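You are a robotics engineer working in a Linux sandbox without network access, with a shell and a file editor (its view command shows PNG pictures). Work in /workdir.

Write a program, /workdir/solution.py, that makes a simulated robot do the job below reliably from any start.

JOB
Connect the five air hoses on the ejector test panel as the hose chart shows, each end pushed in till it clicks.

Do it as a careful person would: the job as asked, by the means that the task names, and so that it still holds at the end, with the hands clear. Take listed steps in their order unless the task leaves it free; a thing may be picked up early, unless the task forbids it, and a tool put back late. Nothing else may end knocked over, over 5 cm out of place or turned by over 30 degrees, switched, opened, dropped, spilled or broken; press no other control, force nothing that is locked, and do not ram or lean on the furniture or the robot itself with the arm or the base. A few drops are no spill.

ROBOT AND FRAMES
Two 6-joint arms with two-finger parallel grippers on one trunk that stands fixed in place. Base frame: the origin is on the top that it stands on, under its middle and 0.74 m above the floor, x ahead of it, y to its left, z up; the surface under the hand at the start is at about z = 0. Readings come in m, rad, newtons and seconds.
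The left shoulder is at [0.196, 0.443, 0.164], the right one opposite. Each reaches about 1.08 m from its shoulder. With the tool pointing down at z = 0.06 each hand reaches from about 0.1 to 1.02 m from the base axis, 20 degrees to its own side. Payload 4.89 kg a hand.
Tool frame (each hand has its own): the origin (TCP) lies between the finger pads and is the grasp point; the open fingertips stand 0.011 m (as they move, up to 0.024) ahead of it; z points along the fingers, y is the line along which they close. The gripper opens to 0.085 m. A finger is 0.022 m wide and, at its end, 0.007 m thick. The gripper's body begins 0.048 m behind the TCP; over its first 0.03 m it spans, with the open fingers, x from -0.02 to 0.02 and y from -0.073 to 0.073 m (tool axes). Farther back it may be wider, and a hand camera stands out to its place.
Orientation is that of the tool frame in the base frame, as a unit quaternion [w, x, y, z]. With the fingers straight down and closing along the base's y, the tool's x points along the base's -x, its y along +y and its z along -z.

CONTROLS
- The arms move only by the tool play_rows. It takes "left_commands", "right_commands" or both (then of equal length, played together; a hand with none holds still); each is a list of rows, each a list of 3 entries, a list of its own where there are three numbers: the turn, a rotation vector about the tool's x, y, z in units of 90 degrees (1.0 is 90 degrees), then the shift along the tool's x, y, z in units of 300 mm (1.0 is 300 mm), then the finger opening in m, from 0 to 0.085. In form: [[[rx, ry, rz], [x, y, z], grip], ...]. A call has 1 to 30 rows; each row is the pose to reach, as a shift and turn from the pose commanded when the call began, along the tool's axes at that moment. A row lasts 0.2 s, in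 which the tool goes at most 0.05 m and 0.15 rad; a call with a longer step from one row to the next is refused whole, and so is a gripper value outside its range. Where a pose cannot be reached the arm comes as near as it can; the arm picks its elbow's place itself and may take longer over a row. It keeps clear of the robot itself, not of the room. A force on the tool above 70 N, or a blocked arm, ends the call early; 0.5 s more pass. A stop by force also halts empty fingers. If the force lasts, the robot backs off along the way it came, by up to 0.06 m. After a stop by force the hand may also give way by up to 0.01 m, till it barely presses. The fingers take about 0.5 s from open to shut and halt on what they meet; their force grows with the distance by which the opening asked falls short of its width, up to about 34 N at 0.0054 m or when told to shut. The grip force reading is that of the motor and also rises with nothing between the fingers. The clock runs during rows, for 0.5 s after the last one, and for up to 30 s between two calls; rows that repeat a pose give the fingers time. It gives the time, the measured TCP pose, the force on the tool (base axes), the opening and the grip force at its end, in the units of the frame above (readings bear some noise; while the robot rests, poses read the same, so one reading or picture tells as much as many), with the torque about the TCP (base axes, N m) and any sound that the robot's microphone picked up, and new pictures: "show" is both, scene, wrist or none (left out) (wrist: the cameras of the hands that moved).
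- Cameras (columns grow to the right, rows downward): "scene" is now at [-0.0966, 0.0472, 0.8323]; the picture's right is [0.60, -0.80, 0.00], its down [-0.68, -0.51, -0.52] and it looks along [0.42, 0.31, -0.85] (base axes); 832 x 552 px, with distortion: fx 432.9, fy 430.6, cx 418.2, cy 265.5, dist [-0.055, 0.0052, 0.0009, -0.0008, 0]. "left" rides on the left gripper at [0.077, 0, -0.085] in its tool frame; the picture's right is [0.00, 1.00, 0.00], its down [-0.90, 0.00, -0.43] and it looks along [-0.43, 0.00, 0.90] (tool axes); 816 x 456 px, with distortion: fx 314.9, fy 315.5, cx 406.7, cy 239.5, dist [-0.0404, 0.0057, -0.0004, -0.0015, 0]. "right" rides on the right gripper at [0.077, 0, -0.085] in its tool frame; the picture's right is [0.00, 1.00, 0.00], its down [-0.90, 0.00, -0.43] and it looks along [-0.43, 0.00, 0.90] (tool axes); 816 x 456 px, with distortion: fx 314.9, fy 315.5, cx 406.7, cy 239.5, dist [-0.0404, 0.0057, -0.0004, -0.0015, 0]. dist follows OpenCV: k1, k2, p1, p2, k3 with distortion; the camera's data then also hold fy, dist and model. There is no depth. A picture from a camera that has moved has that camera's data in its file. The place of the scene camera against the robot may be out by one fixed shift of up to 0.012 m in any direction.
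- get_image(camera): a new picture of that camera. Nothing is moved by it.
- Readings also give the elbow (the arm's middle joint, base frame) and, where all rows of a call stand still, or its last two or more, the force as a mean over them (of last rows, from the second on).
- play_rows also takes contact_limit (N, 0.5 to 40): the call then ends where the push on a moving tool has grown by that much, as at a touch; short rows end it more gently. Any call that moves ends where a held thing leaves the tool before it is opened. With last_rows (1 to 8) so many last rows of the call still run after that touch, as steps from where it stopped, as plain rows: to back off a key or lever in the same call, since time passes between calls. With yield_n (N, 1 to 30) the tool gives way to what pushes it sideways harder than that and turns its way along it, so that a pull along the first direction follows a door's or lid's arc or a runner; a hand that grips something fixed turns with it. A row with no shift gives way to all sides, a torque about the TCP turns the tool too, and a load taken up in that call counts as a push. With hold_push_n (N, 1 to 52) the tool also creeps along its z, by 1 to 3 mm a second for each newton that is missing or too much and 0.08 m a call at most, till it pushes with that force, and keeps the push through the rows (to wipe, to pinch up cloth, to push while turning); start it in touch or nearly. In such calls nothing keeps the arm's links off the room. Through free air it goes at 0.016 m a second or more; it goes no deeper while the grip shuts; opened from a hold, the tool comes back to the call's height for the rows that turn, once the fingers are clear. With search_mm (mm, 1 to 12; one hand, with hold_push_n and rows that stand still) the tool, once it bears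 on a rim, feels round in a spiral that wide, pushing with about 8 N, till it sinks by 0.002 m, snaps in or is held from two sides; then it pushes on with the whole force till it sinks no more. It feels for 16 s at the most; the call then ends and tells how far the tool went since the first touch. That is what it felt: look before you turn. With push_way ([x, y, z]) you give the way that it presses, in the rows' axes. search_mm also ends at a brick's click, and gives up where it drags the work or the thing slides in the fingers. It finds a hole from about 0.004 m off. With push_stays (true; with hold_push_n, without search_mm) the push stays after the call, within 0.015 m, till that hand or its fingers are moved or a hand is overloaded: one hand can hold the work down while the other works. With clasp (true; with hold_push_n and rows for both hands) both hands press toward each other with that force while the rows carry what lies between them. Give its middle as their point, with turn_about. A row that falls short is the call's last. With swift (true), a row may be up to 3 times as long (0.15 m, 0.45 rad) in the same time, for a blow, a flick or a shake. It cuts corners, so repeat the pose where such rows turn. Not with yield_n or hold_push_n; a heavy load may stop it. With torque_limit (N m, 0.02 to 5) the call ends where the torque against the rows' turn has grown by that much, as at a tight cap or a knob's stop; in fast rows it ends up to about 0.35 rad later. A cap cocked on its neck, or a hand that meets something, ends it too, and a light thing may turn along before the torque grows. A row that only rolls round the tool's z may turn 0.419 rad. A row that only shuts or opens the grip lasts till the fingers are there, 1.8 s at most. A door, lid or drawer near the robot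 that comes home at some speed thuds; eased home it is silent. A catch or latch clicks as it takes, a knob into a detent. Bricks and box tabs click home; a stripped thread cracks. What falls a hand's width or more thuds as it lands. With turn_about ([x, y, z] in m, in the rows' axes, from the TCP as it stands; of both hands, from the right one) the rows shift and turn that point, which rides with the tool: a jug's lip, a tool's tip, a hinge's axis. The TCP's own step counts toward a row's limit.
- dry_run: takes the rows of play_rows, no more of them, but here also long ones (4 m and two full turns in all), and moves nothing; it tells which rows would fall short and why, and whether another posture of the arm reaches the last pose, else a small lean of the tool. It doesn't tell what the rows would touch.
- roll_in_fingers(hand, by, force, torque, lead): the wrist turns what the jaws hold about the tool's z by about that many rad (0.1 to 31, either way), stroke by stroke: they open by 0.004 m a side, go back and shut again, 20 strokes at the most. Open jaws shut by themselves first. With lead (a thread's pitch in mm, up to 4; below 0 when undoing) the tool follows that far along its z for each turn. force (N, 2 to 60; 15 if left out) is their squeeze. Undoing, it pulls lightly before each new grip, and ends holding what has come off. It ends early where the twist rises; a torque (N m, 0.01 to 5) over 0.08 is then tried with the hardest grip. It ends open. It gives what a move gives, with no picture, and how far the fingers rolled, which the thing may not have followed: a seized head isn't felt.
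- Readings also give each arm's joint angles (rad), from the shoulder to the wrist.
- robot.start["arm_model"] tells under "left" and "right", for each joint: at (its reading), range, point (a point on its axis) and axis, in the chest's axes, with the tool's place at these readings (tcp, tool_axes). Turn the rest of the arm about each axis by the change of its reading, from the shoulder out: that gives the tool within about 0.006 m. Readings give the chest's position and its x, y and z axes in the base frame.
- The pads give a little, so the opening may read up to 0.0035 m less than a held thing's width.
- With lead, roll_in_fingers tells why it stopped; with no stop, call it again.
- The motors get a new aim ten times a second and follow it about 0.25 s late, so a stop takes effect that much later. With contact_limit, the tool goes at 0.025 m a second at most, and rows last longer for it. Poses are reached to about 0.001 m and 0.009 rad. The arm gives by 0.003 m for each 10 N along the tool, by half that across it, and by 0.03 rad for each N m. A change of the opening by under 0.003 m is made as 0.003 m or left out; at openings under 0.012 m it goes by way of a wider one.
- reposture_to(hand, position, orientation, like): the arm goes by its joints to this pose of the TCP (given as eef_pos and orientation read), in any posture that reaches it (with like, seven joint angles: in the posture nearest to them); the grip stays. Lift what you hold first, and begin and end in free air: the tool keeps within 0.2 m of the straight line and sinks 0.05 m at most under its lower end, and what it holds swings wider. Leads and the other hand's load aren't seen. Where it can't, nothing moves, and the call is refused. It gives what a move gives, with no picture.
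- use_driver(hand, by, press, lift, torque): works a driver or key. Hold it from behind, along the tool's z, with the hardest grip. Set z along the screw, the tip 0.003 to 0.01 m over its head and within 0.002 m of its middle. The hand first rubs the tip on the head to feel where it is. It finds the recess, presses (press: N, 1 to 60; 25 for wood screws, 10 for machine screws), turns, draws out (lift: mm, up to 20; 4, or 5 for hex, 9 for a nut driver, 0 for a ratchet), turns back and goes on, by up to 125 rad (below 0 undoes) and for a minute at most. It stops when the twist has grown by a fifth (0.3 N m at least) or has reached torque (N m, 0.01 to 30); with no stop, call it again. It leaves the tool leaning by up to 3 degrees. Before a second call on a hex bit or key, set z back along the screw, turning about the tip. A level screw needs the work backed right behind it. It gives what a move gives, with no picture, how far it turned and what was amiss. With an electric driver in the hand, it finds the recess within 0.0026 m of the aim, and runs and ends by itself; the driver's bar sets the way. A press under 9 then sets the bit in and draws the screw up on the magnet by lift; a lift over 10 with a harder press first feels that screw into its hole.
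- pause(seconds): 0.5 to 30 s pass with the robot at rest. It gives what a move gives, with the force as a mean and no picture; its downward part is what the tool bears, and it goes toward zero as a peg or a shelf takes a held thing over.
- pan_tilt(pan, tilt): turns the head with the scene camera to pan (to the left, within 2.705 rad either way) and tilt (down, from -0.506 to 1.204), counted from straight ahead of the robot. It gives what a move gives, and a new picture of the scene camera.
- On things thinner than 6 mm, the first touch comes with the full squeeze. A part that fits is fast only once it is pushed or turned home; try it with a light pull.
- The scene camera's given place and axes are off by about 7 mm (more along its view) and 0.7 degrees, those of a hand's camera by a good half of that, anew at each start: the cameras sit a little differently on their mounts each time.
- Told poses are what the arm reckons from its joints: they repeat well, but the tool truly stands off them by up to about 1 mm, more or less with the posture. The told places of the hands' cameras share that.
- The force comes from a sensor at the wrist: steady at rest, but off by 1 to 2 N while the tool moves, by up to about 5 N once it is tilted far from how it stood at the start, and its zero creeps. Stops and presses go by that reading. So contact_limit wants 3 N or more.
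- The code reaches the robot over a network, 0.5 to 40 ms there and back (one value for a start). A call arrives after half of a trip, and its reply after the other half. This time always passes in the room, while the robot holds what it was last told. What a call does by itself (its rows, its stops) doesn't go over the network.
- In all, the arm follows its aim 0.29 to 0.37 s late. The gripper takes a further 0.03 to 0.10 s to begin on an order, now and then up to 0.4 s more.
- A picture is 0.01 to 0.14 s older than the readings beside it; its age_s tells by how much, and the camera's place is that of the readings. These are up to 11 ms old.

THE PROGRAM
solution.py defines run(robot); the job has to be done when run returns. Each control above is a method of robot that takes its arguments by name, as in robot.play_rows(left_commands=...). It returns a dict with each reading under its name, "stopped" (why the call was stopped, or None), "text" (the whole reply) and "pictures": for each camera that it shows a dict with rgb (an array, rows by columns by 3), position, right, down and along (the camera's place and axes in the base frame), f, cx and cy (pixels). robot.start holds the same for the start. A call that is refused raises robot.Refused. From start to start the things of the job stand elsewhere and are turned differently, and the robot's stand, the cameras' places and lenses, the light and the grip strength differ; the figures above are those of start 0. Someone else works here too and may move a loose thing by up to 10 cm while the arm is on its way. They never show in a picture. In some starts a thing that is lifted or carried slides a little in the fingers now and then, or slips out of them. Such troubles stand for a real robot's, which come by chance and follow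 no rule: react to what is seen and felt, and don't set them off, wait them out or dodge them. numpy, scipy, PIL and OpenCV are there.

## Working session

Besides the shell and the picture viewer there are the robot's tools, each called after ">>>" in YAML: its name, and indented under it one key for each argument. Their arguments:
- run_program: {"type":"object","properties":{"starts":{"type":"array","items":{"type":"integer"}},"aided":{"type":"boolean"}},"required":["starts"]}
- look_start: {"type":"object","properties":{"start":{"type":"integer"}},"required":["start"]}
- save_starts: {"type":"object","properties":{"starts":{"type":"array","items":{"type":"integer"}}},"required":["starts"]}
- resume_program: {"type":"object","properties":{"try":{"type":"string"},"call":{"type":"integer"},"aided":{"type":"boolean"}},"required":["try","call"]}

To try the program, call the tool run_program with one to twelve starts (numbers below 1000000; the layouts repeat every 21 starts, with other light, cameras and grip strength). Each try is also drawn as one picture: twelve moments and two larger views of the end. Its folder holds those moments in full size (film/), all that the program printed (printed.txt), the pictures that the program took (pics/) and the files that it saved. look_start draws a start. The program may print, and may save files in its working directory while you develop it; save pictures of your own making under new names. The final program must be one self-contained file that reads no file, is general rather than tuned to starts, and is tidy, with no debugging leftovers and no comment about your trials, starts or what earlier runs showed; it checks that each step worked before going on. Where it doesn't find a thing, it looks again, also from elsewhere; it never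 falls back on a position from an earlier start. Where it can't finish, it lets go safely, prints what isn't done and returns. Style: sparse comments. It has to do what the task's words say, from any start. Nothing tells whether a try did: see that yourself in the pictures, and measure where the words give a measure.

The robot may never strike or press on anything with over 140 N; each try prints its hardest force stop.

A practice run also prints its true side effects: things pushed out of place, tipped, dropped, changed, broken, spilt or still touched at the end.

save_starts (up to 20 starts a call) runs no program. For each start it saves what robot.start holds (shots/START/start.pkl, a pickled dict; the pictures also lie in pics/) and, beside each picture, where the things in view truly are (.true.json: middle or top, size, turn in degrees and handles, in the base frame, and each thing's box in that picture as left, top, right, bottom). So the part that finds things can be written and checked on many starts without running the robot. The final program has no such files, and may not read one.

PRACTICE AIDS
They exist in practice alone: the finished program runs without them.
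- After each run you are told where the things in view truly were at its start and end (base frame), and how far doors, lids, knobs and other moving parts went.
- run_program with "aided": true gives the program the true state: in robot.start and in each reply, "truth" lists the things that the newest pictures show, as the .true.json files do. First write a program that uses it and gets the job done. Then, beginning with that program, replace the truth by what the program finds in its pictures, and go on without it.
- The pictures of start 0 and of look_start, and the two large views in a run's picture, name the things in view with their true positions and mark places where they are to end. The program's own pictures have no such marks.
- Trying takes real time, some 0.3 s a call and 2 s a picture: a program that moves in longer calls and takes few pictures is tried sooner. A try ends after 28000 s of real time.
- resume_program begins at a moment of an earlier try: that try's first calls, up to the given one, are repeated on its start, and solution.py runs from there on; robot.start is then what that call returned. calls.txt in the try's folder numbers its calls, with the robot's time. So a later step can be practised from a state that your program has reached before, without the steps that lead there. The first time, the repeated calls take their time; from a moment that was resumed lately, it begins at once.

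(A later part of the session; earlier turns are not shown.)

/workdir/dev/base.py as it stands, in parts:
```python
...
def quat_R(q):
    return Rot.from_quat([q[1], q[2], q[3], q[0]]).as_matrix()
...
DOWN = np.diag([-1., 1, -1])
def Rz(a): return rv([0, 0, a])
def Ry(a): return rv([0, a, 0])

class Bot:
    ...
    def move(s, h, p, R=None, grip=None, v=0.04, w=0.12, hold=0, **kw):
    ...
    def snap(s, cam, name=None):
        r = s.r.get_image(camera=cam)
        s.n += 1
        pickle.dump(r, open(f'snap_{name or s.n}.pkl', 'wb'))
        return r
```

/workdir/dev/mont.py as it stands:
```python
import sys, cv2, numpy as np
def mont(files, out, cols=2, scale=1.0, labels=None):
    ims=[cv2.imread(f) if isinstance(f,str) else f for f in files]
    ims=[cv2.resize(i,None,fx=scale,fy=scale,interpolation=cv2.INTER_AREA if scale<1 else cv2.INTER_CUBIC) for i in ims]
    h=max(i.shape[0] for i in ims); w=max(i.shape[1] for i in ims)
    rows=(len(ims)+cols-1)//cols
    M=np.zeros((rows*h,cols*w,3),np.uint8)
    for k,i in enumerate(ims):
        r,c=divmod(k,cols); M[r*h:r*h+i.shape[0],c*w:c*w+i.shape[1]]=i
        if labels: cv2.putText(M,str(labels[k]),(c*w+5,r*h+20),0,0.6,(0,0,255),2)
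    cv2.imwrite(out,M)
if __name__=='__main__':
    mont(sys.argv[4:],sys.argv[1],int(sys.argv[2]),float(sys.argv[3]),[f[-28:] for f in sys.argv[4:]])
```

View /workdir/dev/m1.png

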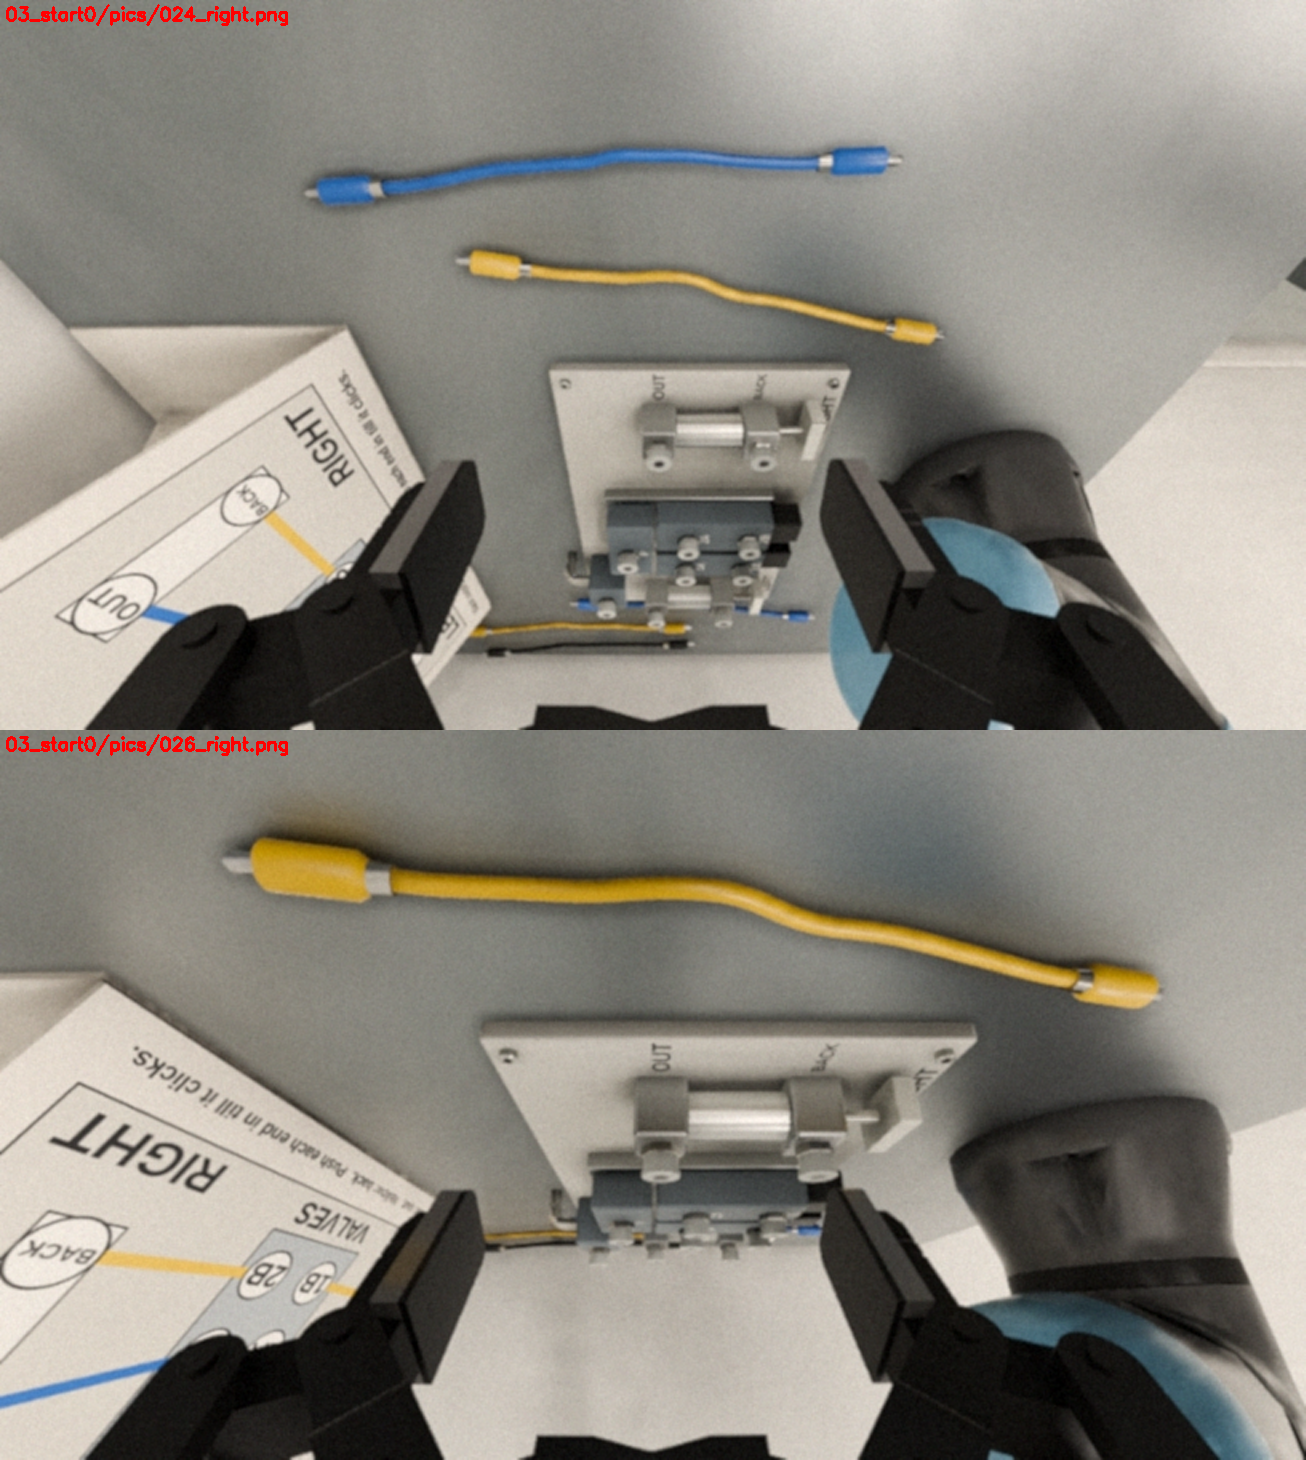

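```bash
cd /workdir; cat > dev/cam.py <<'E'
import numpy as np, cv2, json, pickle
from scipy.spatial.transform import Rotation as Rot
def rv(v): return Rot.from_rotvec(v).as_matrix()
class Cam:
    def __init__(s, d, fix=None):
        s.rgb = d.get('rgb'); s.p = np.array(d['position'], float)
        R = np.array([d['right'], d['down'], d['along']], float).T
        s.R = Rot.from_matrix(R).as_matrix()
        s.K = np.array([[d['f'], 0, d['cx']], [0, d.get('fy', d['f']), d['cy']], [0, 0, 1.]]); s.dist = np.array(d['dist'], float)
        if fix is not None:
            s.p = s.p + s.R @ fix[:3]; s.R = s.R @ rv(fix[3:6])
    def proj(s, P):
        P = np.asarray(P, float); c = (P - s.p) @ s.R
        x, y = c[..., 0] / c[..., 2], c[..., 1] / c[..., 2]
        k1, k2, p1, p2, k3 = s.dist; r2 = x * x + y * y; f = 1 + k1 * r2 + k2 * r2 * r2
        u = x * f + 2 * p1 * x * y + p2 * (r2 + 2 * x * x); v = y * f + p1 * (r2 + 2 * y * y) + 2 * p2 * x * y
        return np.stack([s.K[0, 0] * u + s.K[0, 2], s.K[1, 1] * v + s.K[1, 2]], -1)
    def ray(s, uv):
        uv = np.asarray(uv, float); n = cv2.undistortPointsIter(uv.reshape(-1, 1, 2), s.K, s.dist, None, None, (3, 30, 1e-9)).reshape(-1, 2)
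        d = np.c_[n, np.ones(len(n))] @ s.R.T
        return (d / np.linalg.norm(d, axis=1)[:, None]).reshape(uv.shape[:-1] + (3,))
    def hit(s, uv, z):
        d = s.ray(uv); return s.p + d * ((z - s.p[2]) / d[..., 2])[..., None]
def load(path):
    d = json.load(open(path.replace('.png', '.json'))); d['rgb'] = cv2.imread(path)[..., ::-1].copy(); return d
def tri(cams, uvs):
    A = np.zeros((3, 3)); b = np.zeros(3)
    for c, uv in zip(cams, uvs):
        d = c.ray(uv); M = np.eye(3) - np.outer(d, d); A += M; b += M @ c.p
    return np.linalg.solve(A, b)
E
cat > dev/t1.py <<'E'
import sys; sys.path.insert(0,'dev')
from cam import *
from scipy.optimize import least_squares
D={n:load(f'runs/003_start0/pics/{n}_left.png') for n in ['003','006','008','010','012','015','017']}
names=['RB','RO','2B','2A','1B','1A','P','AIR','LB','LO']
s=1632/1624
a={'RB':(274,644),'RO':(274,716),'2B':(389,637),'2A':(389,691),'1B':(440,637),'1A':(440,691),'P':(415,744),'AIR':(505,768),'LB':(553,644),'LO':(553,716)}
b={'RB':(925,91),'RO':(949,162),'2B':(1031,83),'2A':(1044,139),'1B':(1082,83),'1A':(1091,139),'P':(1077,187),'AIR':(1158,209),'LB':(1202,88),'LO':(1204,162)}
c0=Cam(D['006']);c1=Cam(D['003'])
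P={n:tri([c0,c1],[np.array(a[n])*s-[0,456],np.array(b[n])*s-[816,0]]) for n in names}
for n in names: print(n,P[n].round(4))
def refine(img,uv,r):
    g=img.astype(float).mean(2)
    for it in range(4):
        x,y=int(round(uv[0])),int(round(uv[1])); R=int(r*1.7+1)
        if x<R or y<R or x>=816-R or y>=456-R: return None
        yy,xx=np.mgrid[y-R:y+R+1,x-R:x+R+1]; p=g[y-R:y+R+1,x-R:x+R+1]; d=np.hypot(xx-uv[0],yy-uv[1])
        hi=np.median(p[(d>r*1.3)&(d<r*1.8)]); lo=p[d<r*1.2].min()
        if hi-lo<40: return None
        w=np.clip((hi-p)/(hi-lo)-0.3,0,0.3)*(d<r*1.6)
        uv=np.array([(w*xx).sum(),(w*yy).sum()])/w.sum()
    return uv,np.sqrt((w/0.3).sum()/np.pi)
obs=[]
for k,d in D.items():
    c=Cam(d)
    for i,n in enumerate(names):
        uv=c.proj(P[n]); z=(P[n]-c.p)@c.R[:,2]
        o=refine(d['rgb'],uv,0.003*315/z)
        if o is not None: obs.append((k,i,o[0])); print(k,n,(o[0]-uv).round(1),round(o[1]*z/315*1000,2),end=' | ')
    print()
def res(x):
    cams={k:Cam(d,x[:6]) for k,d in D.items()}; Q=x[6:].reshape(-1,3)
    return np.r_[np.concatenate([cams[k].proj(Q[i])-uv for k,i,uv in obs]),x[:3]/0.003*0.3,x[3:6]/0.007*.3]
r=least_squares(res,np.r_[np.zeros(6),np.concatenate([P[n] for n in names])],loss='soft_l1',f_scale=0.3)
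print(r.x[:6].round(4)); print(np.median(abs(r.fun)),np.sort(abs(r.fun))[-12:].round(2))
Q=r.x[6:].reshape(-1,3)
for n,q in zip(names,Q): print(n,q.round(4),(q-Q[6]).round(4))
c=Cam(D['006'],r.x[:6])
for uv in [(252,597),(571,597),(571,780)]: print(c.hit(np.array(uv)*s-[0,456],0.008))
E
python3 dev/t1.py
```

```text
RB [0.2713 0.3135 0.0529]
RO [0.3413 0.3131 0.0526]
2B [0.2663 0.4265 0.0624]
2A [0.3174 0.4264 0.0601]
1B [0.2667 0.4748 0.0633]
1A [0.3175 0.4749 0.0622]
P [0.3675 0.4511 0.0606]
AIR [0.3904 0.5366 0.0652]
LB [0.2718 0.586  0.0584]
LO [0.3419 0.5867 0.057 ]
003 RB [-1.1 -0.2] 3.23 | 003 RO [-0.3  0.6] 2.94 | 003 2B [ 0.1 -0.3] 3.17 | 003 2A [-1. -1.] 3.1 | 003 1B [ 0.1 -0.9] 3.22 | 003 1A [-0.2 -1.4] 3.11 | 003 P [-1.  -0.7] 3.05 | 003 AIR [-0.7 -0.6] 2.95 | 003 LB [ 0.4 -1.1] 3.18 | 003 LO [-0.4 -0.9] 3.11 | 
006 RB [-0.2  0.8] 3.22 | 006 RO [0.3 2.3] 3.11 | 006 2B [0.3 1.2] 3.23 | 006 2A [0.4 0.6] 3.05 | 006 1B [0.4 0.8] 3.17 | 006 1A [0.5 0.5] 3.08 | 006 P [0.  1.3] 3.06 | 006 AIR [0.7 1.6] 3.08 | 006 LB [0.6 0.8] 3.07 | 006 LO [0.4 1.1] 3.07 | 
008 RB [-1.9 -0.2] 3.23 | 008 RO [-1.4  3.2] 3.2 | 008 2B [0.9 1.5] 3.12 | 008 2A [0.8 0.7] 3.32 | 008 1B [1.5 1.3] 3.23 | 008 1A [1.6 1. ] 3.25 | 008 P [0.7 2.6] 3.2 | 008 AIR [3.6 5.5] 3.69 | 008 LB [2.5 1.6] 3.07 | 008 LO [2.4 2.6] 3.12 | 
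010 RO [-7.2  4.3] 3.11 | 010 2B [-2.4  2.1] 3.16 | 010 2A [-4.1  1.4] 3.29 | 010 1A [-1.3  2. ] 3.26 | 010 P [-3.5  4. ] 3.26 | 010 AIR [-0.2  5.5] 3.24 | 010 LB [1.4 2.7] 3.19 | 010 LO [0.7 3.9] 3.26 | 
012 RO [2.2 4.5] 3.33 | 012 2B [3.7 1.7] 3.26 | 012 2A [5.4 1.1] 3.32 | 012 1B [4.  1.6] 3.13 | 012 1A [4.8 1.5] 3.2 | 012 P [4.8 3.7] 3.24 | 012 AIR [7.4 4.9] 3.07 | 012 LB [4.5 2. ] 2.97 | 012 LO [5.3 3.3] 3.0 | 
015 P [ 0.6 -3.4] 3.3 | 015 AIR [ 1.6 -2.8] 3.29 | 
017 RO [-1.8  0.9] 3.31 | 017 2A [ 0.7 -3.5] 3.52 | 017 1A [ 2.  -3.1] 3.42 | 017 P [ 0.7 -0.5] 3.25 | 017 AIR [2.9 0.5] 3.14 | 017 LO [ 2.6 -0.6] 3.24 | 
[ 0.0013  0.0005  0.0052 -0.0071 -0.0023  0.0001]
0.12552631101743827 [0.43 0.45 0.48 0.48 0.5  0.52 0.52 0.53 0.57 0.58 0.82 1.64]
RB [0.2756 0.3169 0.0538] [-0.0951 -0.1351 -0.0064]
RO [0.3457 0.317  0.0541] [-0.025  -0.1351 -0.0062]
2B [0.2707 0.428  0.0601] [-0.0999 -0.024  -0.0002]
2A [0.3206 0.428  0.0602] [-0.05   -0.024  -0.0001]
1B [0.2706 0.4761 0.0601] [-0.1     0.0241 -0.0002]
1A [0.3207 0.476  0.0602] [-0.05    0.024  -0.0001]
P [0.3706 0.452  0.0603] [0. 0. 0.]
AIR [0.3937 0.537  0.0645] [0.023  0.085  0.0042]
LB [0.2757 0.587  0.0543] [-0.095  0.135 -0.006]
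LO [0.3456 0.587  0.0544] [-0.025   0.1349 -0.0058]
[0.21718551 0.27361436 0.008     ]
[0.21625449 0.62940537 0.008     ]
[0.4220831  0.63086549 0.008     ]
```

```bash
cd /workdir; cat dev/base.py > solution.py; cat >> solution.py <<'E'
def frame(z, x):
    z = np.array(z, float); z /= np.linalg.norm(z); x = np.array(x, float); x = x - z * (x @ z); x /= np.linalg.norm(x)
    return np.c_[x, np.cross(z, x), z]
def ends(r, name):
    return [(t['centre'], t.get('yaw'), t.get('tilt')) for t in r['truth'] if t['name'] == name]
def run(robot):
    b = Bot(robot)
    up = np.array([0, 0, 1.])
    b.move('left', [0.3, 0.66, 0.3])
    b.move('left', [0.33, 0.55, 0.2], Rz(-np.pi/2)@Ry(-0.7)@DOWN)
    c = np.array([0.443, 0.195, 0.0065]); t = np.array([np.cos(-0.18), np.sin(-0.18), 0])
    th = np.radians(45)
    R = frame(t*np.sin(th) - up*np.cos(th), up)
    b.move('right', [0.4, 0.1, 0.25], Rz(np.pi/2)@DOWN)
    b.move('right', [0.4, 0.15, 0.2], R, grip=0.03)
    loc = np.array([0.0, 0, 0])
    p = c - t*0.0 - R[:, 2]*0.024 + R[:,0]*0.011 - up*0.0055
    b.move('right', p + up*0.03, hold=2)
    b.snap('right')
    b.move('right', p, v=0.01, contact_limit=5)
    print(b.last['text'])
    b.snap('right')
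    b.move('right', b.cmd['right'][0], grip=0, hold=3)
    print(b.last['text'])
    b.snap('right')
    b.move('right', p + up*0.1)
    r = b.snap('left'); print(ends(r, 'yellow hose end'))
    b.snap('right')
    b.move('right', p + up*0.2)
    r = b.snap('left'); print(ends(r, 'yellow hose end'))
    f = np.array([0.3, 1, 0]); f = f/np.linalg.norm(f)
    R2 = frame(f*np.sin(th) - up*np.cos(th), -up)
    R1 = frame(-up, t)
    b.move('right', p + up*0.2, R1)
    r = b.snap('left'); print(ends(r, 'yellow hose end'))
    R2 = frame(-t*np.sin(th) - up*np.cos(th), t)
    b.move('right', [0.35,0.15,0.2], R2, hold=3)
    r = b.snap('left'); print(ends(r, 'yellow hose end'))
    b.snap('right')
    b.snap('scene')
E
```

```text
(no output)
```

>>> run_program:
  starts: [0]
  aided: true

```text
start 0: the program ran to its end; ended at 27 s after 21 calls; force stops 0; side effects: hose yellow two b end1 is still touched; picture: runs/004_start0/film.png
truly, at the start (base frame, m): black hose middle [0.442, 0.795, 0.004]; black hose end middle [0.309, 0.78, 0.007], turned -82.0 degrees; black hose end middle [0.575, 0.816, 0.007], turned -82.0 degrees; blue hose middle [0.296, 0.665, 0.004]; blue hose end middle [0.163, 0.687, 0.006], turned -98.0 degrees; blue hose end middle [0.429, 0.649, 0.006], turned -98.0 degrees; yellow hose middle [0.45, 0.725, 0.004]; yellow hose end middle [0.316, 0.721, 0.007], turned -87.0 degrees; yellow hose end middle [0.584, 0.735, 0.007], turned -87.0 degrees; blue hose middle [0.377, 0.142, 0.004]; blue hose end middle [0.243, 0.138, 0.006], turned -87.0 degrees; blue hose end middle [0.511, 0.152, 0.006], turned -87.0 degrees; yellow hose middle [0.31, 0.217, 0.004]; yellow hose end middle [0.179, 0.244, 0.007], turned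 -100.0 degrees; yellow hose end middle [0.443, 0.195, 0.007], turned -100.0 degrees; yellow cloth middle [0.344, -0.137, 0.021], its own corners [[0.382, -0.096, 0.055], [0.292, -0.062, 0.03], [0.294, -0.196, 0.005], [0.382, -0.23, 0.014]], 29% lying open
truly, at the end (base frame, m): blue hose middle [0.296, 0.665, 0.004]; blue hose end middle [0.163, 0.687, 0.006], turned -98.0 degrees; yellow hose middle [0.45, 0.725, 0.004]; yellow hose end middle [0.316, 0.721, 0.007], turned -87.0 degrees; blue hose middle [0.377, 0.142, 0.004]; blue hose end middle [0.243, 0.138, 0.006], turned -87.0 degrees; blue hose end middle [0.511, 0.152, 0.006], turned -87.0 degrees; yellow hose middle [0.253, 0.153, 0.228]; yellow hose end middle [0.163, 0.156, 0.147], turned -83.0 degrees; yellow hose end middle [0.332, 0.154, 0.191], turned -96.0 degrees; yellow cloth middle [0.344, -0.137, 0.021], its own corners [[0.382, -0.096, 0.055], [0.292, -0.062, 0.03], [0.294, -0.196, 0.005], [0.382, -0.23, 0.014]], 29% lying open; hose chart middle [0.642, 0.452, 0.133], turned -90.0 degrees; blue cloth middle [0.219, -0.139, 0.02], its own corners [[0.287, -0.062, 0.009], [0.167, -0.063, 0.027], [0.14, -0.193, 0.03], [0.295, -0.202, 0.009]], 33% lying open; laundry tray middle [0.275, -0.205, 0.015], turned -90.0 degrees
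_force: [-0.6, -1.6, 0.0]
right_moment: [0.14, -0.08, 0.16]
right_grip_width: 0.03
right_gripper_force: 0.0
right_joint angles: [1.065, 0.808, 0.0, 1.595, 2.71, 2.304, -2.014]
right_elbow: [0.2031, -0.1479, 0.4582]
right joints allow a turn about the tool's z of: [5.061, -1.047]
chest position: [-0.0001, 0.0, 0.1642]
chest axes: [[1.0, 0.0, 0.0], [0.0, 1.0, 0.0], [0.0, 0.0, 1.0]]
head pan, tilt: [0.641, 1.019]
right at [0.4342 0.1965 0.026 ] err [ 0.0002 -0.0001  0.0003] 0.0031 [1.065, 0.808, 0.0, 1.595, 2.71, 2.304, -2.014] [-0.5, -2.0, 0.1] 0.0128 19.1
time_s: 19.1
left_eef_pos: [0.3304, 0.5497, 0.2001]
left_orientation: [0.241, 0.665, 0.665, -0.24]
left_contact_force: [0.1, 1.0, -2.1]
left_mean force: [0.06, 0.95, -2.11]
left_moment: [-0.33, 0.06, -0.06]
left_grip_width: 0.0852
left_gripper_force: 0.1
left_joint angles: [-1.161, -0.185, 0.0, 2.108, 1.271, 1.311, -2.82]
left_elbow: [0.0349, 0.345, 0.5822]
right_eef_pos: [0.4342, 0.1965, 0.026]
right_orientation: [0.035, 0.92, -0.084, 0.38]
right_contact_force: [-0.5, -2.0, 0.1]
right_mean force: [-0.33, -1.68, 0.17]
right_moment: [0.18, -0.06, 0.2]
right_grip_width: 0.0128
right_gripper_force: 33.6
right_joint angles: [1.065, 0.808, 0.0, 1.595, 2.71, 2.304, -2.014]
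right_elbow: [0.2031, -0.1479, 0.4582]
right joints allow a turn about the tool's z of: [5.061, -1.047]
chest position: [-0.0001, 0.0, 0.1642]
chest axes: [[1.0, 0.0, 0.0], [0.0, 1.0, 0.0], [0.0, 0.0, 1.0]]
head pan, tilt: [0.641, 1.019]
right at [0.434  0.1961 0.1261] err [ 0.     -0.0005  0.0004] 0.003 [1.063, 0.649, 0.0, 1.564, 2.52, 2.304, -2.014] [0.3, -2.0, -0.7] 0.0128 20.4
[([0.584, 0.735, 0.007], -87.0, 90), ([0.199, 0.238, 0.01], -101.0, 63), ([0.443, 0.194, 0.106], -101.0, 90)]
right at [0.4339 0.1963 0.2256] err [-0.0001 -0.0003 -0.0001] 0.0031 [1.065, 0.529, 0.0, 1.471, 2.307, 2.304, -2.014] [-0.2, -1.9, -0.4] 0.0128 21.6
[([0.584, 0.735, 0.007], -87.0, 90), ([0.288, 0.217, 0.018], -101.0, 15), ([0.443, 0.195, 0.206], -101.0, 90)]
right at [0.4339 0.1969 0.2266] err [-0.0001  0.0003  0.0009] 0.0036 [0.84, 0.548, 0.0, 1.171, 1.719, 1.573, -2.121] [0.5, 0.2, -0.4] 0.0128 23.8
[([0.584, 0.735, 0.007], -87.0, 90), ([0.269, 0.231, 0.076], -103.0, 14), ([0.427, 0.198, 0.207], -98.0, 46)]
right at [0.3499 0.1498 0.2002] err [-0.0001 -0.0002  0.0002] 0.0063 [0.675, 0.576, 0.0, 1.239, 1.23, 1.004, -2.461] [0.6, 1.5, 0.4] 0.0128 26.5
[([0.584, 0.735, 0.007], -87.0, 90), ([0.164, 0.155, 0.146], -83.0, 29), ([0.332, 0.154, 0.191], -96.0, 1)]
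```

```bash
cd /workdir; ls runs/004_start0/pics/*.png; python3 dev/mont.py dev/m1.png 2 0.9 $(ls runs/004_start0/pics/*.png | grep -v 000_)
```

```text
runs/004_start0/pics/000_left.png
runs/004_start0/pics/000_right.png
runs/004_start0/pics/000_scene.png
runs/004_start0/pics/008_right.png
runs/004_start0/pics/010_right.png
runs/004_start0/pics/013_right.png
runs/004_start0/pics/015_left.png
runs/004_start0/pics/016_right.png
runs/004_start0/pics/018_left.png
runs/004_start0/pics/020_left.png
runs/004_start0/pics/023_left.png
runs/004_start0/pics/024_right.png
runs/004_start0/pics/025_scene.png
```

View /workdir/dev/m1.png

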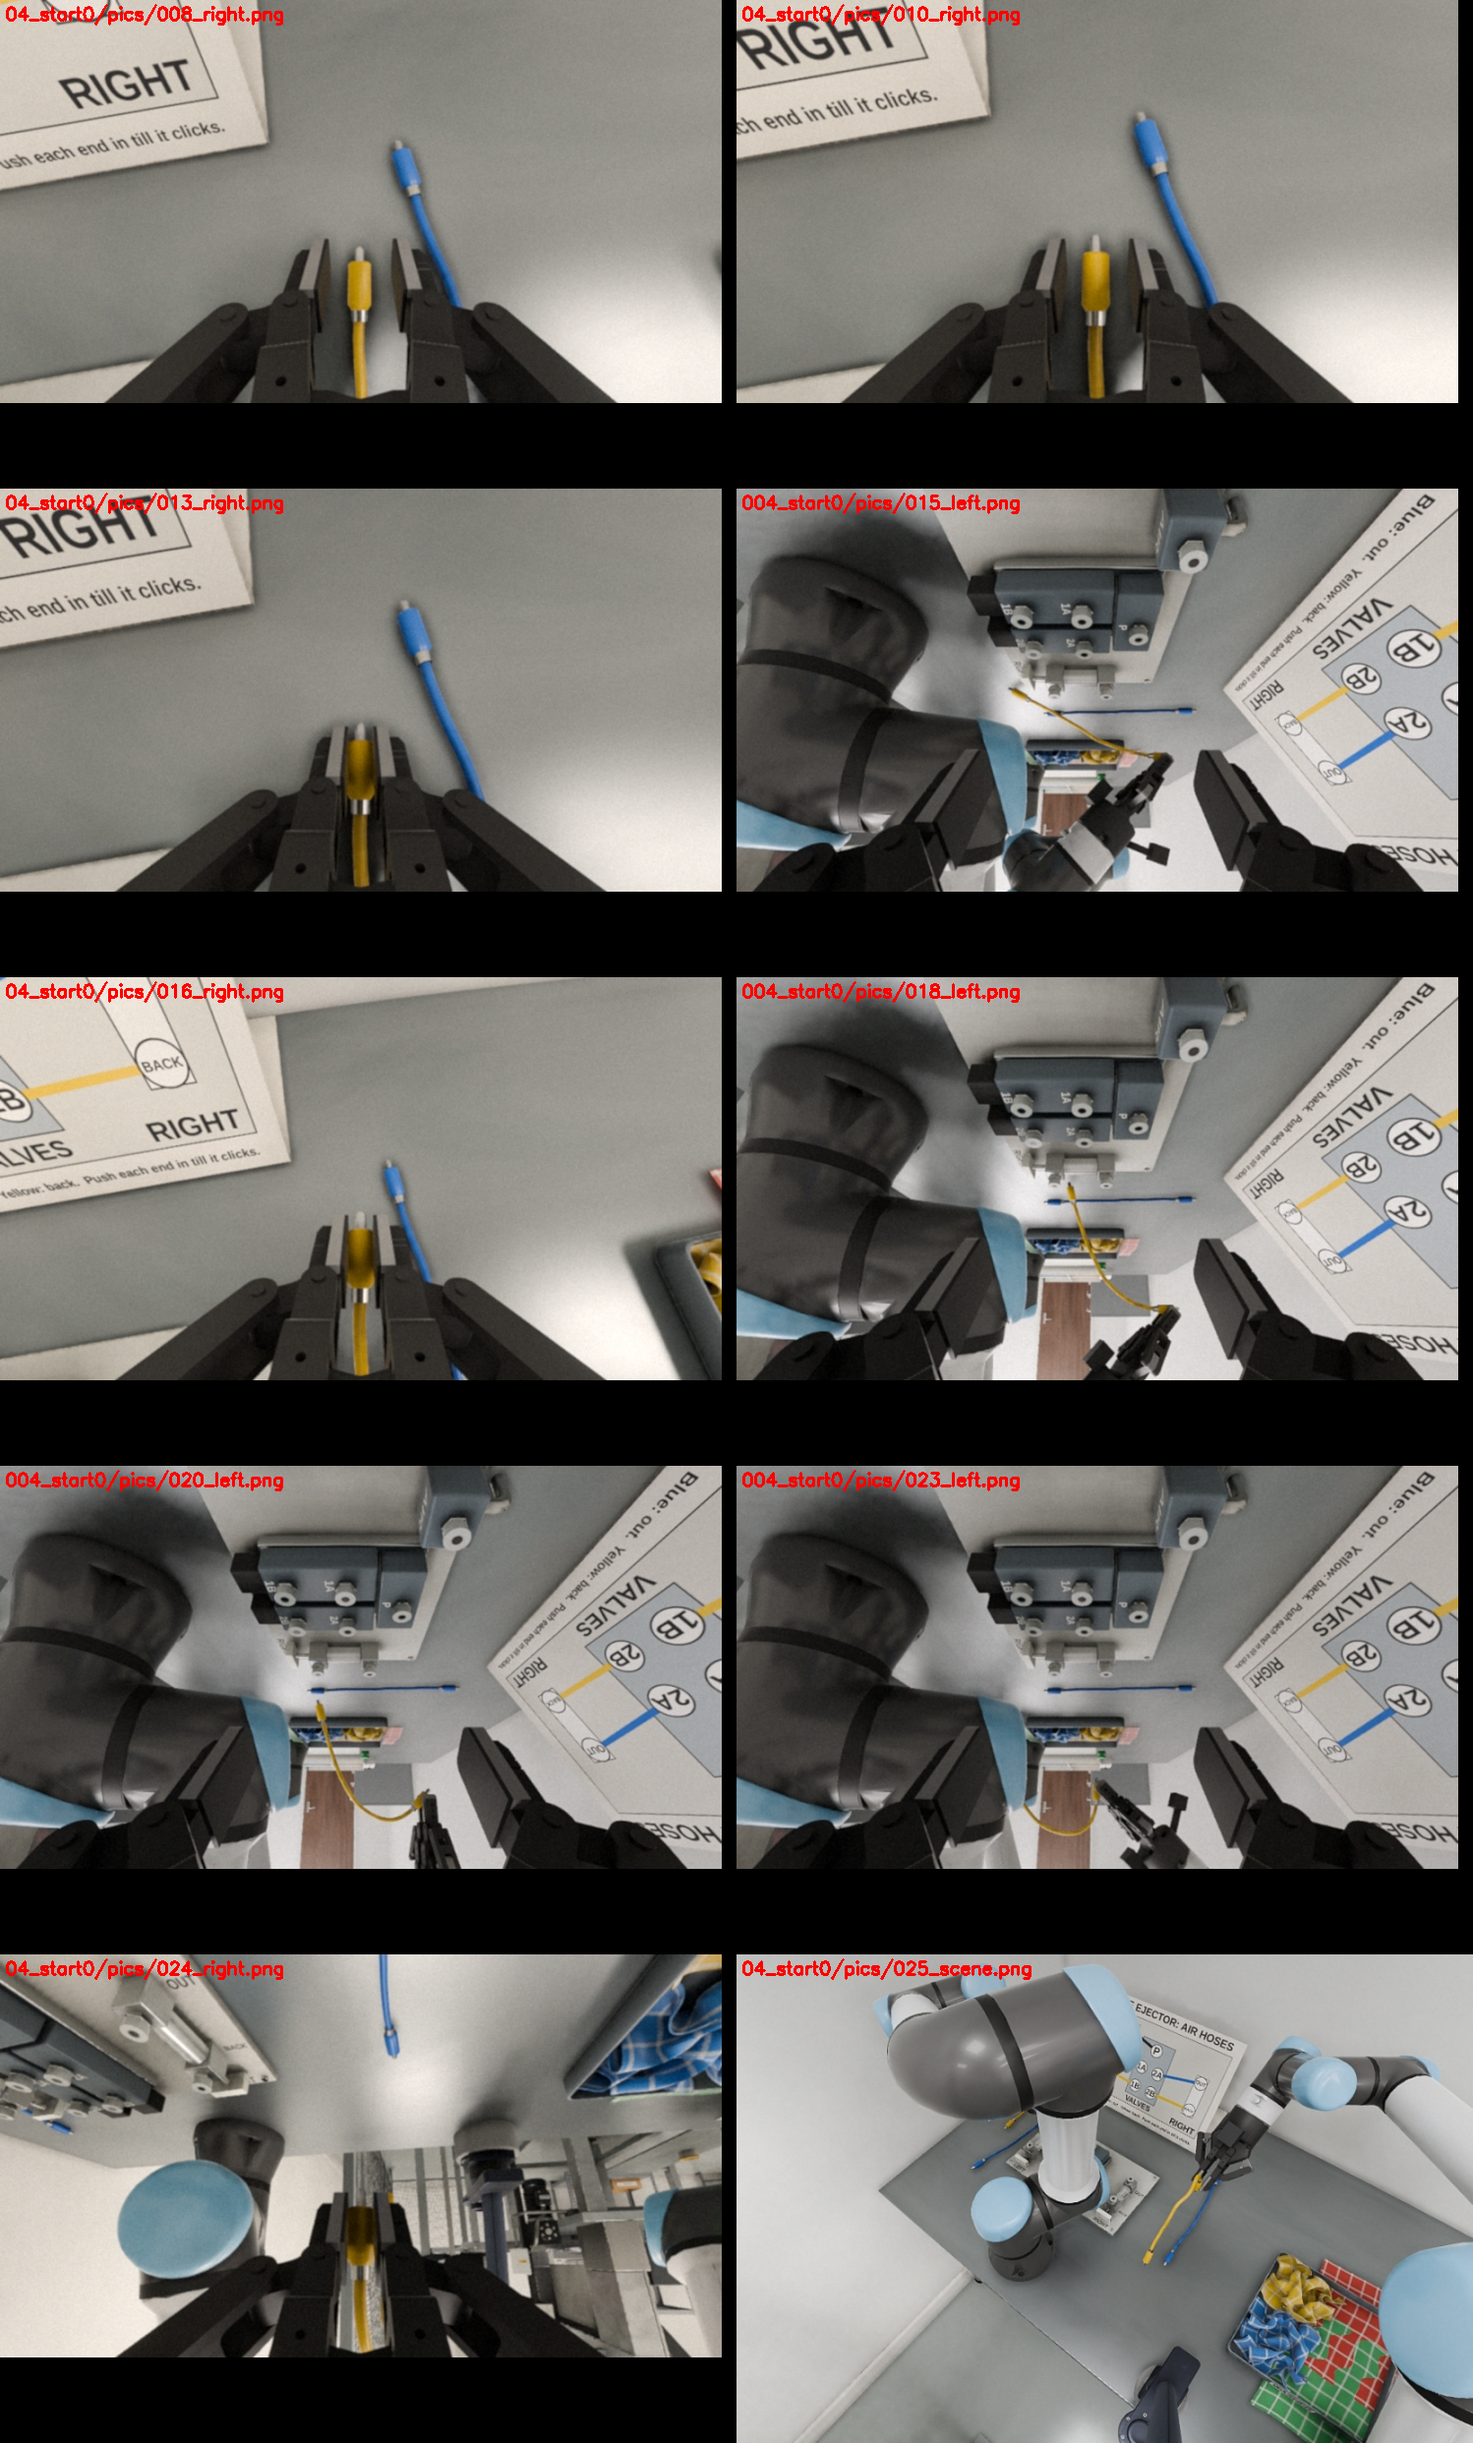

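```bash
cd /workdir; cat > dev/kin.py <<'E'
import numpy as np
UP = np.array([0., 0., 1.])
UPPER, FORE, SIDE, WRIST, HAND = 0.425, 0.392, 0.134, 0.1, 0.2421
LIM = np.array([[-2.96706, 2.96706], [-1.65806, 1.95477], [0.03491, 2.86234], [-1.15192, 4.76475], [-2.96706, 2.96706], [-3.05433, 3.05433]])
def dot(a, b): return (a * b).sum(-1)
class Kin:
    def __init__(s, hand):
        s.s = -1 if hand == 'left' else 1
        s.base = np.array([0.06, -0.42 * s.s, 0.164])
    def links(k, q):
        q = np.asarray(q, float); c = lambda v: v[..., None]
        psi = k.s * q[..., 0]; o = np.zeros_like(psi)
        r = np.stack([np.cos(psi), np.sin(psi), o], -1); l = k.s * np.stack([-np.sin(psi), np.cos(psi), o], -1)
        lean = lambda a: r * c(np.sin(a)) + UP * c(np.cos(a))
        elbow = k.base + UPPER * lean(q[..., 1]); w1 = elbow + FORE * lean(q[..., 1] + q[..., 2])
        a = q[..., 1] + q[..., 2] - q[..., 3]
        u = lean(a + np.pi / 2); z = -lean(a) * c(np.sin(q[..., 4])) + l * c(np.cos(q[..., 4]))
        w2 = w1 + SIDE * l; w3 = w2 + WRIST * u
        x = -u * c(np.cos(q[..., 5])) - k.s * np.cross(z, u) * c(np.sin(q[..., 5]))
        return dict(l=l, u=u, elbow=elbow, w1=w1, w2=w2, w3=w3, p=w3 + HAND * z, R=np.stack([x, np.cross(z, x), z], -1))
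    def fk(k, q):
        L = k.links(q); return L['p'], L['R']
    def ik(k, p, R, flip=1):
        x, z = R[..., 0], R[..., 2]; c = lambda v: v[..., None]
        W = p - HAND * z - k.base; rho = np.hypot(W[..., 0], W[..., 1])
        with np.errstate(invalid='ignore', divide='ignore'):
            psi = np.arctan2(W[..., 1], W[..., 0]) - k.s * np.arcsin(SIDE / rho); o = np.zeros_like(psi)
            r = np.stack([np.cos(psi), np.sin(psi), o], -1); l = k.s * np.stack([-np.sin(psi), np.cos(psi), o], -1)
            q5 = flip * np.arccos(np.clip(dot(z, l), -1, 1))
            a = np.arctan2(-flip * dot(z, r), -flip * z[..., 2])
            u = r * c(np.cos(a)) - UP * c(np.sin(a)); V = W - WRIST * u
            h, v = dot(V, r), V[..., 2]
            q3 = np.arccos((h * h + v * v - UPPER ** 2 - FORE ** 2) / (2 * UPPER * FORE))
            q2 = np.arctan2(h, v) - np.arctan2(FORE * np.sin(q3), UPPER + FORE * np.cos(q3))
        q4 = (q2 + q3 - a - 1.8 + np.pi) % (2 * np.pi) + 1.8 - np.pi
        q6 = np.arctan2(-k.s * dot(x, np.cross(z, u)), -dot(x, u))
        return np.stack([k.s * psi, q2, q3, q4, q5, q6], -1)
E
cat > dev/t2.py <<'E'
import sys; sys.path.insert(0,'dev')
from kin import *; from base import *
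for h,q,p,o in [('right',[1.065, 0.808, 1.595, 2.71, 2.304, -2.014],[0.4342, 0.1965, 0.026],[0.035, 0.92, -0.084, 0.38]),('left',[-1.161, -0.185, 2.108, 1.271, 1.311, -2.82],[0.3304, 0.5497, 0.2001],[0.241, 0.665, 0.665, -0.24])]:
    k=Kin(h); P,R=k.fk(q); print(P-p, Rot.from_matrix(R.T@quat_R(o)).as_rotvec(), k.ik(P,R)-q, k.fk(k.ik(P,R,-1))[0]-P,k.ik(P,R,-1))
import cv2
a=cv2.imread('runs/003_start0/pics/026_right.png')[50:130,125:285]; b=cv2.imread('runs/003_start0/pics/020_left.png')[0:150,510:770]
c=cv2.imread('runs/004_start0/pics/010_right.png')[250:400,350:460]
from mont import mont
mont([cv2.resize(a,None,fx=5,fy=5,interpolation=cv2.INTER_CUBIC),cv2.resize(np.hstack([b,c]),None,fx=3,fy=3,interpolation=cv2.INTER_CUBIC)],'dev/m1.png',1)
E
python3 dev/t2.py
```

```text
[-0.00043515  0.00049996  0.00054276] [-0.00057515 -0.00026811  0.00060288] [ 0.00000000e+00 -1.11022302e-16  2.22044605e-16  0.00000000e+00
  0.00000000e+00  0.00000000e+00] [-1.11022302e-16 -1.94289029e-16  0.00000000e+00] [ 1.065       1.1411577   0.72149371 -0.97194124 -2.304       1.12759265]
[ 9.90604391e-05  5.90645402e-04 -2.37592974e-04] [ 0.00064377  0.00073364 -0.00016879] [ 0.00000000e+00 -1.66533454e-16  4.44089210e-16  0.00000000e+00
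  0.00000000e+00  0.00000000e+00] [0.00000000e+00 0.00000000e+00 2.77555756e-17] [-1.161       0.33348379  1.89756643  4.72064287 -1.311       0.32159265]
```

View /workdir/dev/m1.png

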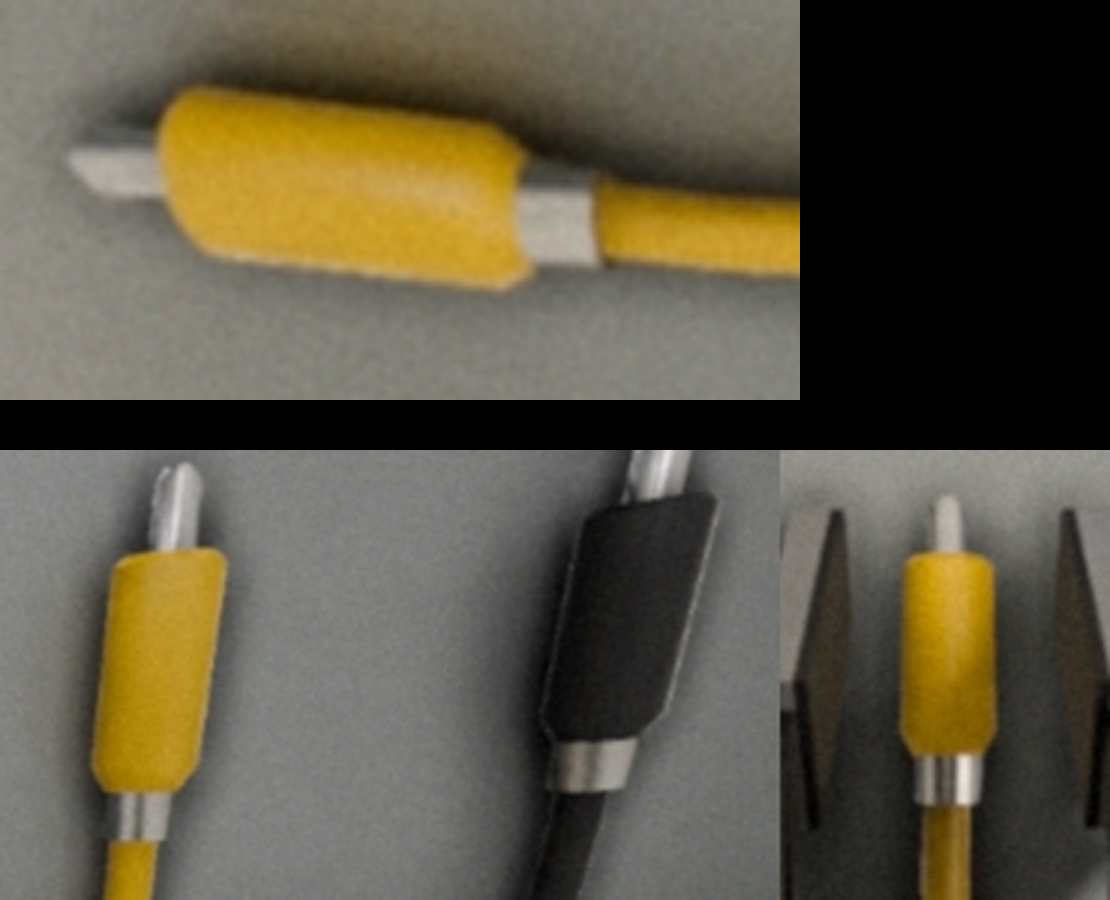

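```bash
cd /workdir; cat >> dev/base.py <<'E'
def unit(v):
    v = np.array(v, float); return v / np.linalg.norm(v, axis=-1, keepdims=True)
def frame(z, x):
    z = unit(z); x = np.array(x, float); x = unit(x - z * (x @ z))
    return np.c_[x, np.cross(z, x), z]
def az(a): return np.array([np.cos(a), np.sin(a), 0.])
def tool_for(axis, side, phi):
    "axis: tip direction, side: direction from the sleeve to the hand"
    axis = unit(axis); side = np.array(side, float); side = unit(side - axis * (side @ axis))
    z = axis * np.cos(phi) - side * np.sin(phi); x = axis * np.sin(phi) + side * np.cos(phi)
    return np.c_[x, np.cross(z, x), z]
E
cat > dev/t2.py <<'E'
import sys; sys.path.insert(0,'dev')
from kin import *; from base import *; from cam import *
np.set_printoptions(precision=2,suppress=True,linewidth=150)
c=Cam(load('runs/003_start0/pics/020_left.png'),np.array([ 0.0013,  0.0005,  0.0052, -0.0071, -0.0023 , 0.0001]))
for n,uv,z in [('tip',(569.5,3.8),0.0065),('front',(567,33.2),0.013),('rear',(555.7,113.7),0.011),('ferr',(553.7,130),0.0105)]: print(n,c.hit(uv,z)*1000)
k=Kin('left')
phi=np.radians(35)
for c,a in [((0.443,0.195),-0.18),((0.179,0.244),np.pi-.18),((0.511,0.152),0),((0.243,0.138),np.pi),((0.163,0.687),np.pi),((0.429,0.649),0),((0.575,0.816),0),((0.309,0.78),np.pi),((0.124,0.549),np.pi+.45),((0.37,0.55),0),((0.334,0.122),0)]:
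    R=tool_for(az(a),UP,phi); p=np.r_[c,0.025]
    print(c,round(a,1),k.ik(p,R),k.ik(p,R,-1))
for c in [(0.27,0.428),(0.275,0.317),(0.275,0.587),(0.394,0.537),(0.22,0.428)]:
  for a in [0,np.pi/2,-np.pi/2]:
    R=tool_for(-UP,az(a),phi); p=np.r_[c,0.09]
    print('ins',c,round(a,1),k.ik(p,R),k.ik(p,R,-1))
E
python3 dev/t2.py
```

```text
tip [298.63 719.17   6.5 ]
front [308.55 717.17  13.  ]
rear [335.07 719.01  11.  ]
ferr [341.18 719.6   10.5 ]
(0.443, 0.195) -0.2 [ 0.26  0.84  2.67  4.48  1.64 -3.09] [ 0.26  0.2   2.39  0.41 -1.64  0.05]
(0.179, 0.244) 3.0 [0.23 0.22 2.37 1.63 1.53 0.03] [ 0.23  0.8   2.07 -1.23 -1.53 -3.11]
(0.511, 0.152) 0 [ 0.44  0.74  2.41  4.07  1.93 -2.88] [ 0.44  0.4   2.09  0.26 -1.93  0.27]
(0.243, 0.138) 3.1 [0.35 0.39 2.11 1.57 1.29 0.21] [ 0.35  0.89  1.76  4.87 -1.29 -2.93]
(0.163, 0.687) 3.1 [-1.06  0.29  2.39  2.07  2.37 -0.8 ] [-1.06  0.79  1.93 -1.03 -2.37  2.34]
(0.429, 0.649) 0 [-1.42  0.53  2.77  3.51  0.63  1.83] [-1.42  0.47  2.26 -0.2  -0.63 -1.31]
(0.575, 0.816) 0 [-1.16  0.71  2.11  3.33  0.72  2.22] [-1.16  0.74  1.57 -0.32 -0.72 -0.93]
(0.309, 0.78) 3.1 [-0.91  0.56  1.87  1.71  2.28 -0.64] [-0.91  1.03  1.35  4.81 -2.28  2.5 ]
(0.124, 0.549) 3.6 [-1.15  0.11  2.55  1.84  2.13 -0.45] [-1.15  0.75  2.2  -1.02 -2.13  2.69]
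(0.37, 0.55) 0 [-1.76   nan   nan   nan  0.64  1.25] [-1.76  0.53  2.64 -0.23 -0.64 -1.89]
(0.334, 0.122) 0 [ 0.87  0.73  2.62  4.09  2.25 -2.54] [ 0.87  0.34  2.24  0.19 -2.25  0.6 ]
ins (0.27, 0.428) 0 [-0.42 -0.17  2.4   1.66  1.81  2.79] [-0.42  0.43  2.09 -1.2  -1.81 -0.35]
ins (0.27, 0.428) 1.6 [-1.16 -0.51  2.59  1.51  1.34 -2.8 ] [-1.16  0.26  2.37 -1.09 -1.34  0.34]
ins (0.27, 0.428) -1.6 [-0.02 -0.45  2.75  2.3   2.18  1.55] [-0.02  0.12  2.31 -0.7  -2.18 -1.59]
ins (0.275, 0.317) 0 [-0.09 -0.11  2.35  1.62  1.62  3.07] [-0.09  0.46  2.03 -1.25 -1.62 -0.07]
ins (0.275, 0.317) 1.6 [-0.83 -0.72  2.68  1.49  1.17 -2.5 ] [-0.83  0.16  2.47 -0.99 -1.17  0.65]
ins (0.275, 0.317) -1.6 [ 0.42 -0.22  2.53  2.03  2.12  2.07] [ 0.42  0.34  2.11 -0.96 -2.12 -1.07]
ins (0.275, 0.587) 0 [-0.79 -0.04  2.33  1.82  1.99  2.45] [-0.79  0.49  1.94 -1.18 -1.99 -0.69]
ins (0.275, 0.587) 1.6 [-1.32 -0.1   2.34  1.64  1.43 -2.94] [-1.32  0.47  2.02 -1.25 -1.43  0.2 ]
ins (0.275, 0.587) -1.6 [-0.8  -0.35  2.87  2.99  1.98  0.68] [-0.8  -0.09  2.37 -0.4  -1.98 -2.47]
ins (0.394, 0.537) 0 [-0.52  0.18  2.06  1.69  1.86  2.7 ] [-0.52  0.66  1.64  4.9  -1.86 -0.44]
ins (0.394, 0.537) 1.6 [-0.98  0.03  2.24  1.74  1.24 -2.64] [-0.98  0.55  1.85 -1.27 -1.24  0.5 ]
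ins (0.394, 0.537) -1.6 [-0.35 -0.03  2.57  2.78  2.14  1.16] [-0.35  0.27  2.04 -0.6  -2.14 -1.99]
ins (0.22, 0.428) 0 [-0.49 -0.33  2.51  1.63  1.84  2.73] [-0.49  0.34  2.23 -1.13 -1.84 -0.41]
ins (0.22, 0.428) 1.6 [-1.41 -0.71  2.65  1.33  1.48 -3.01] [-1.41  0.18  2.49 -1.07 -1.48  0.13]
ins (0.22, 0.428) -1.6 [-0.02 -0.73  2.82  2.1   2.18  1.55] [-0.02  0.01  2.43 -0.69 -2.18 -1.59]
```

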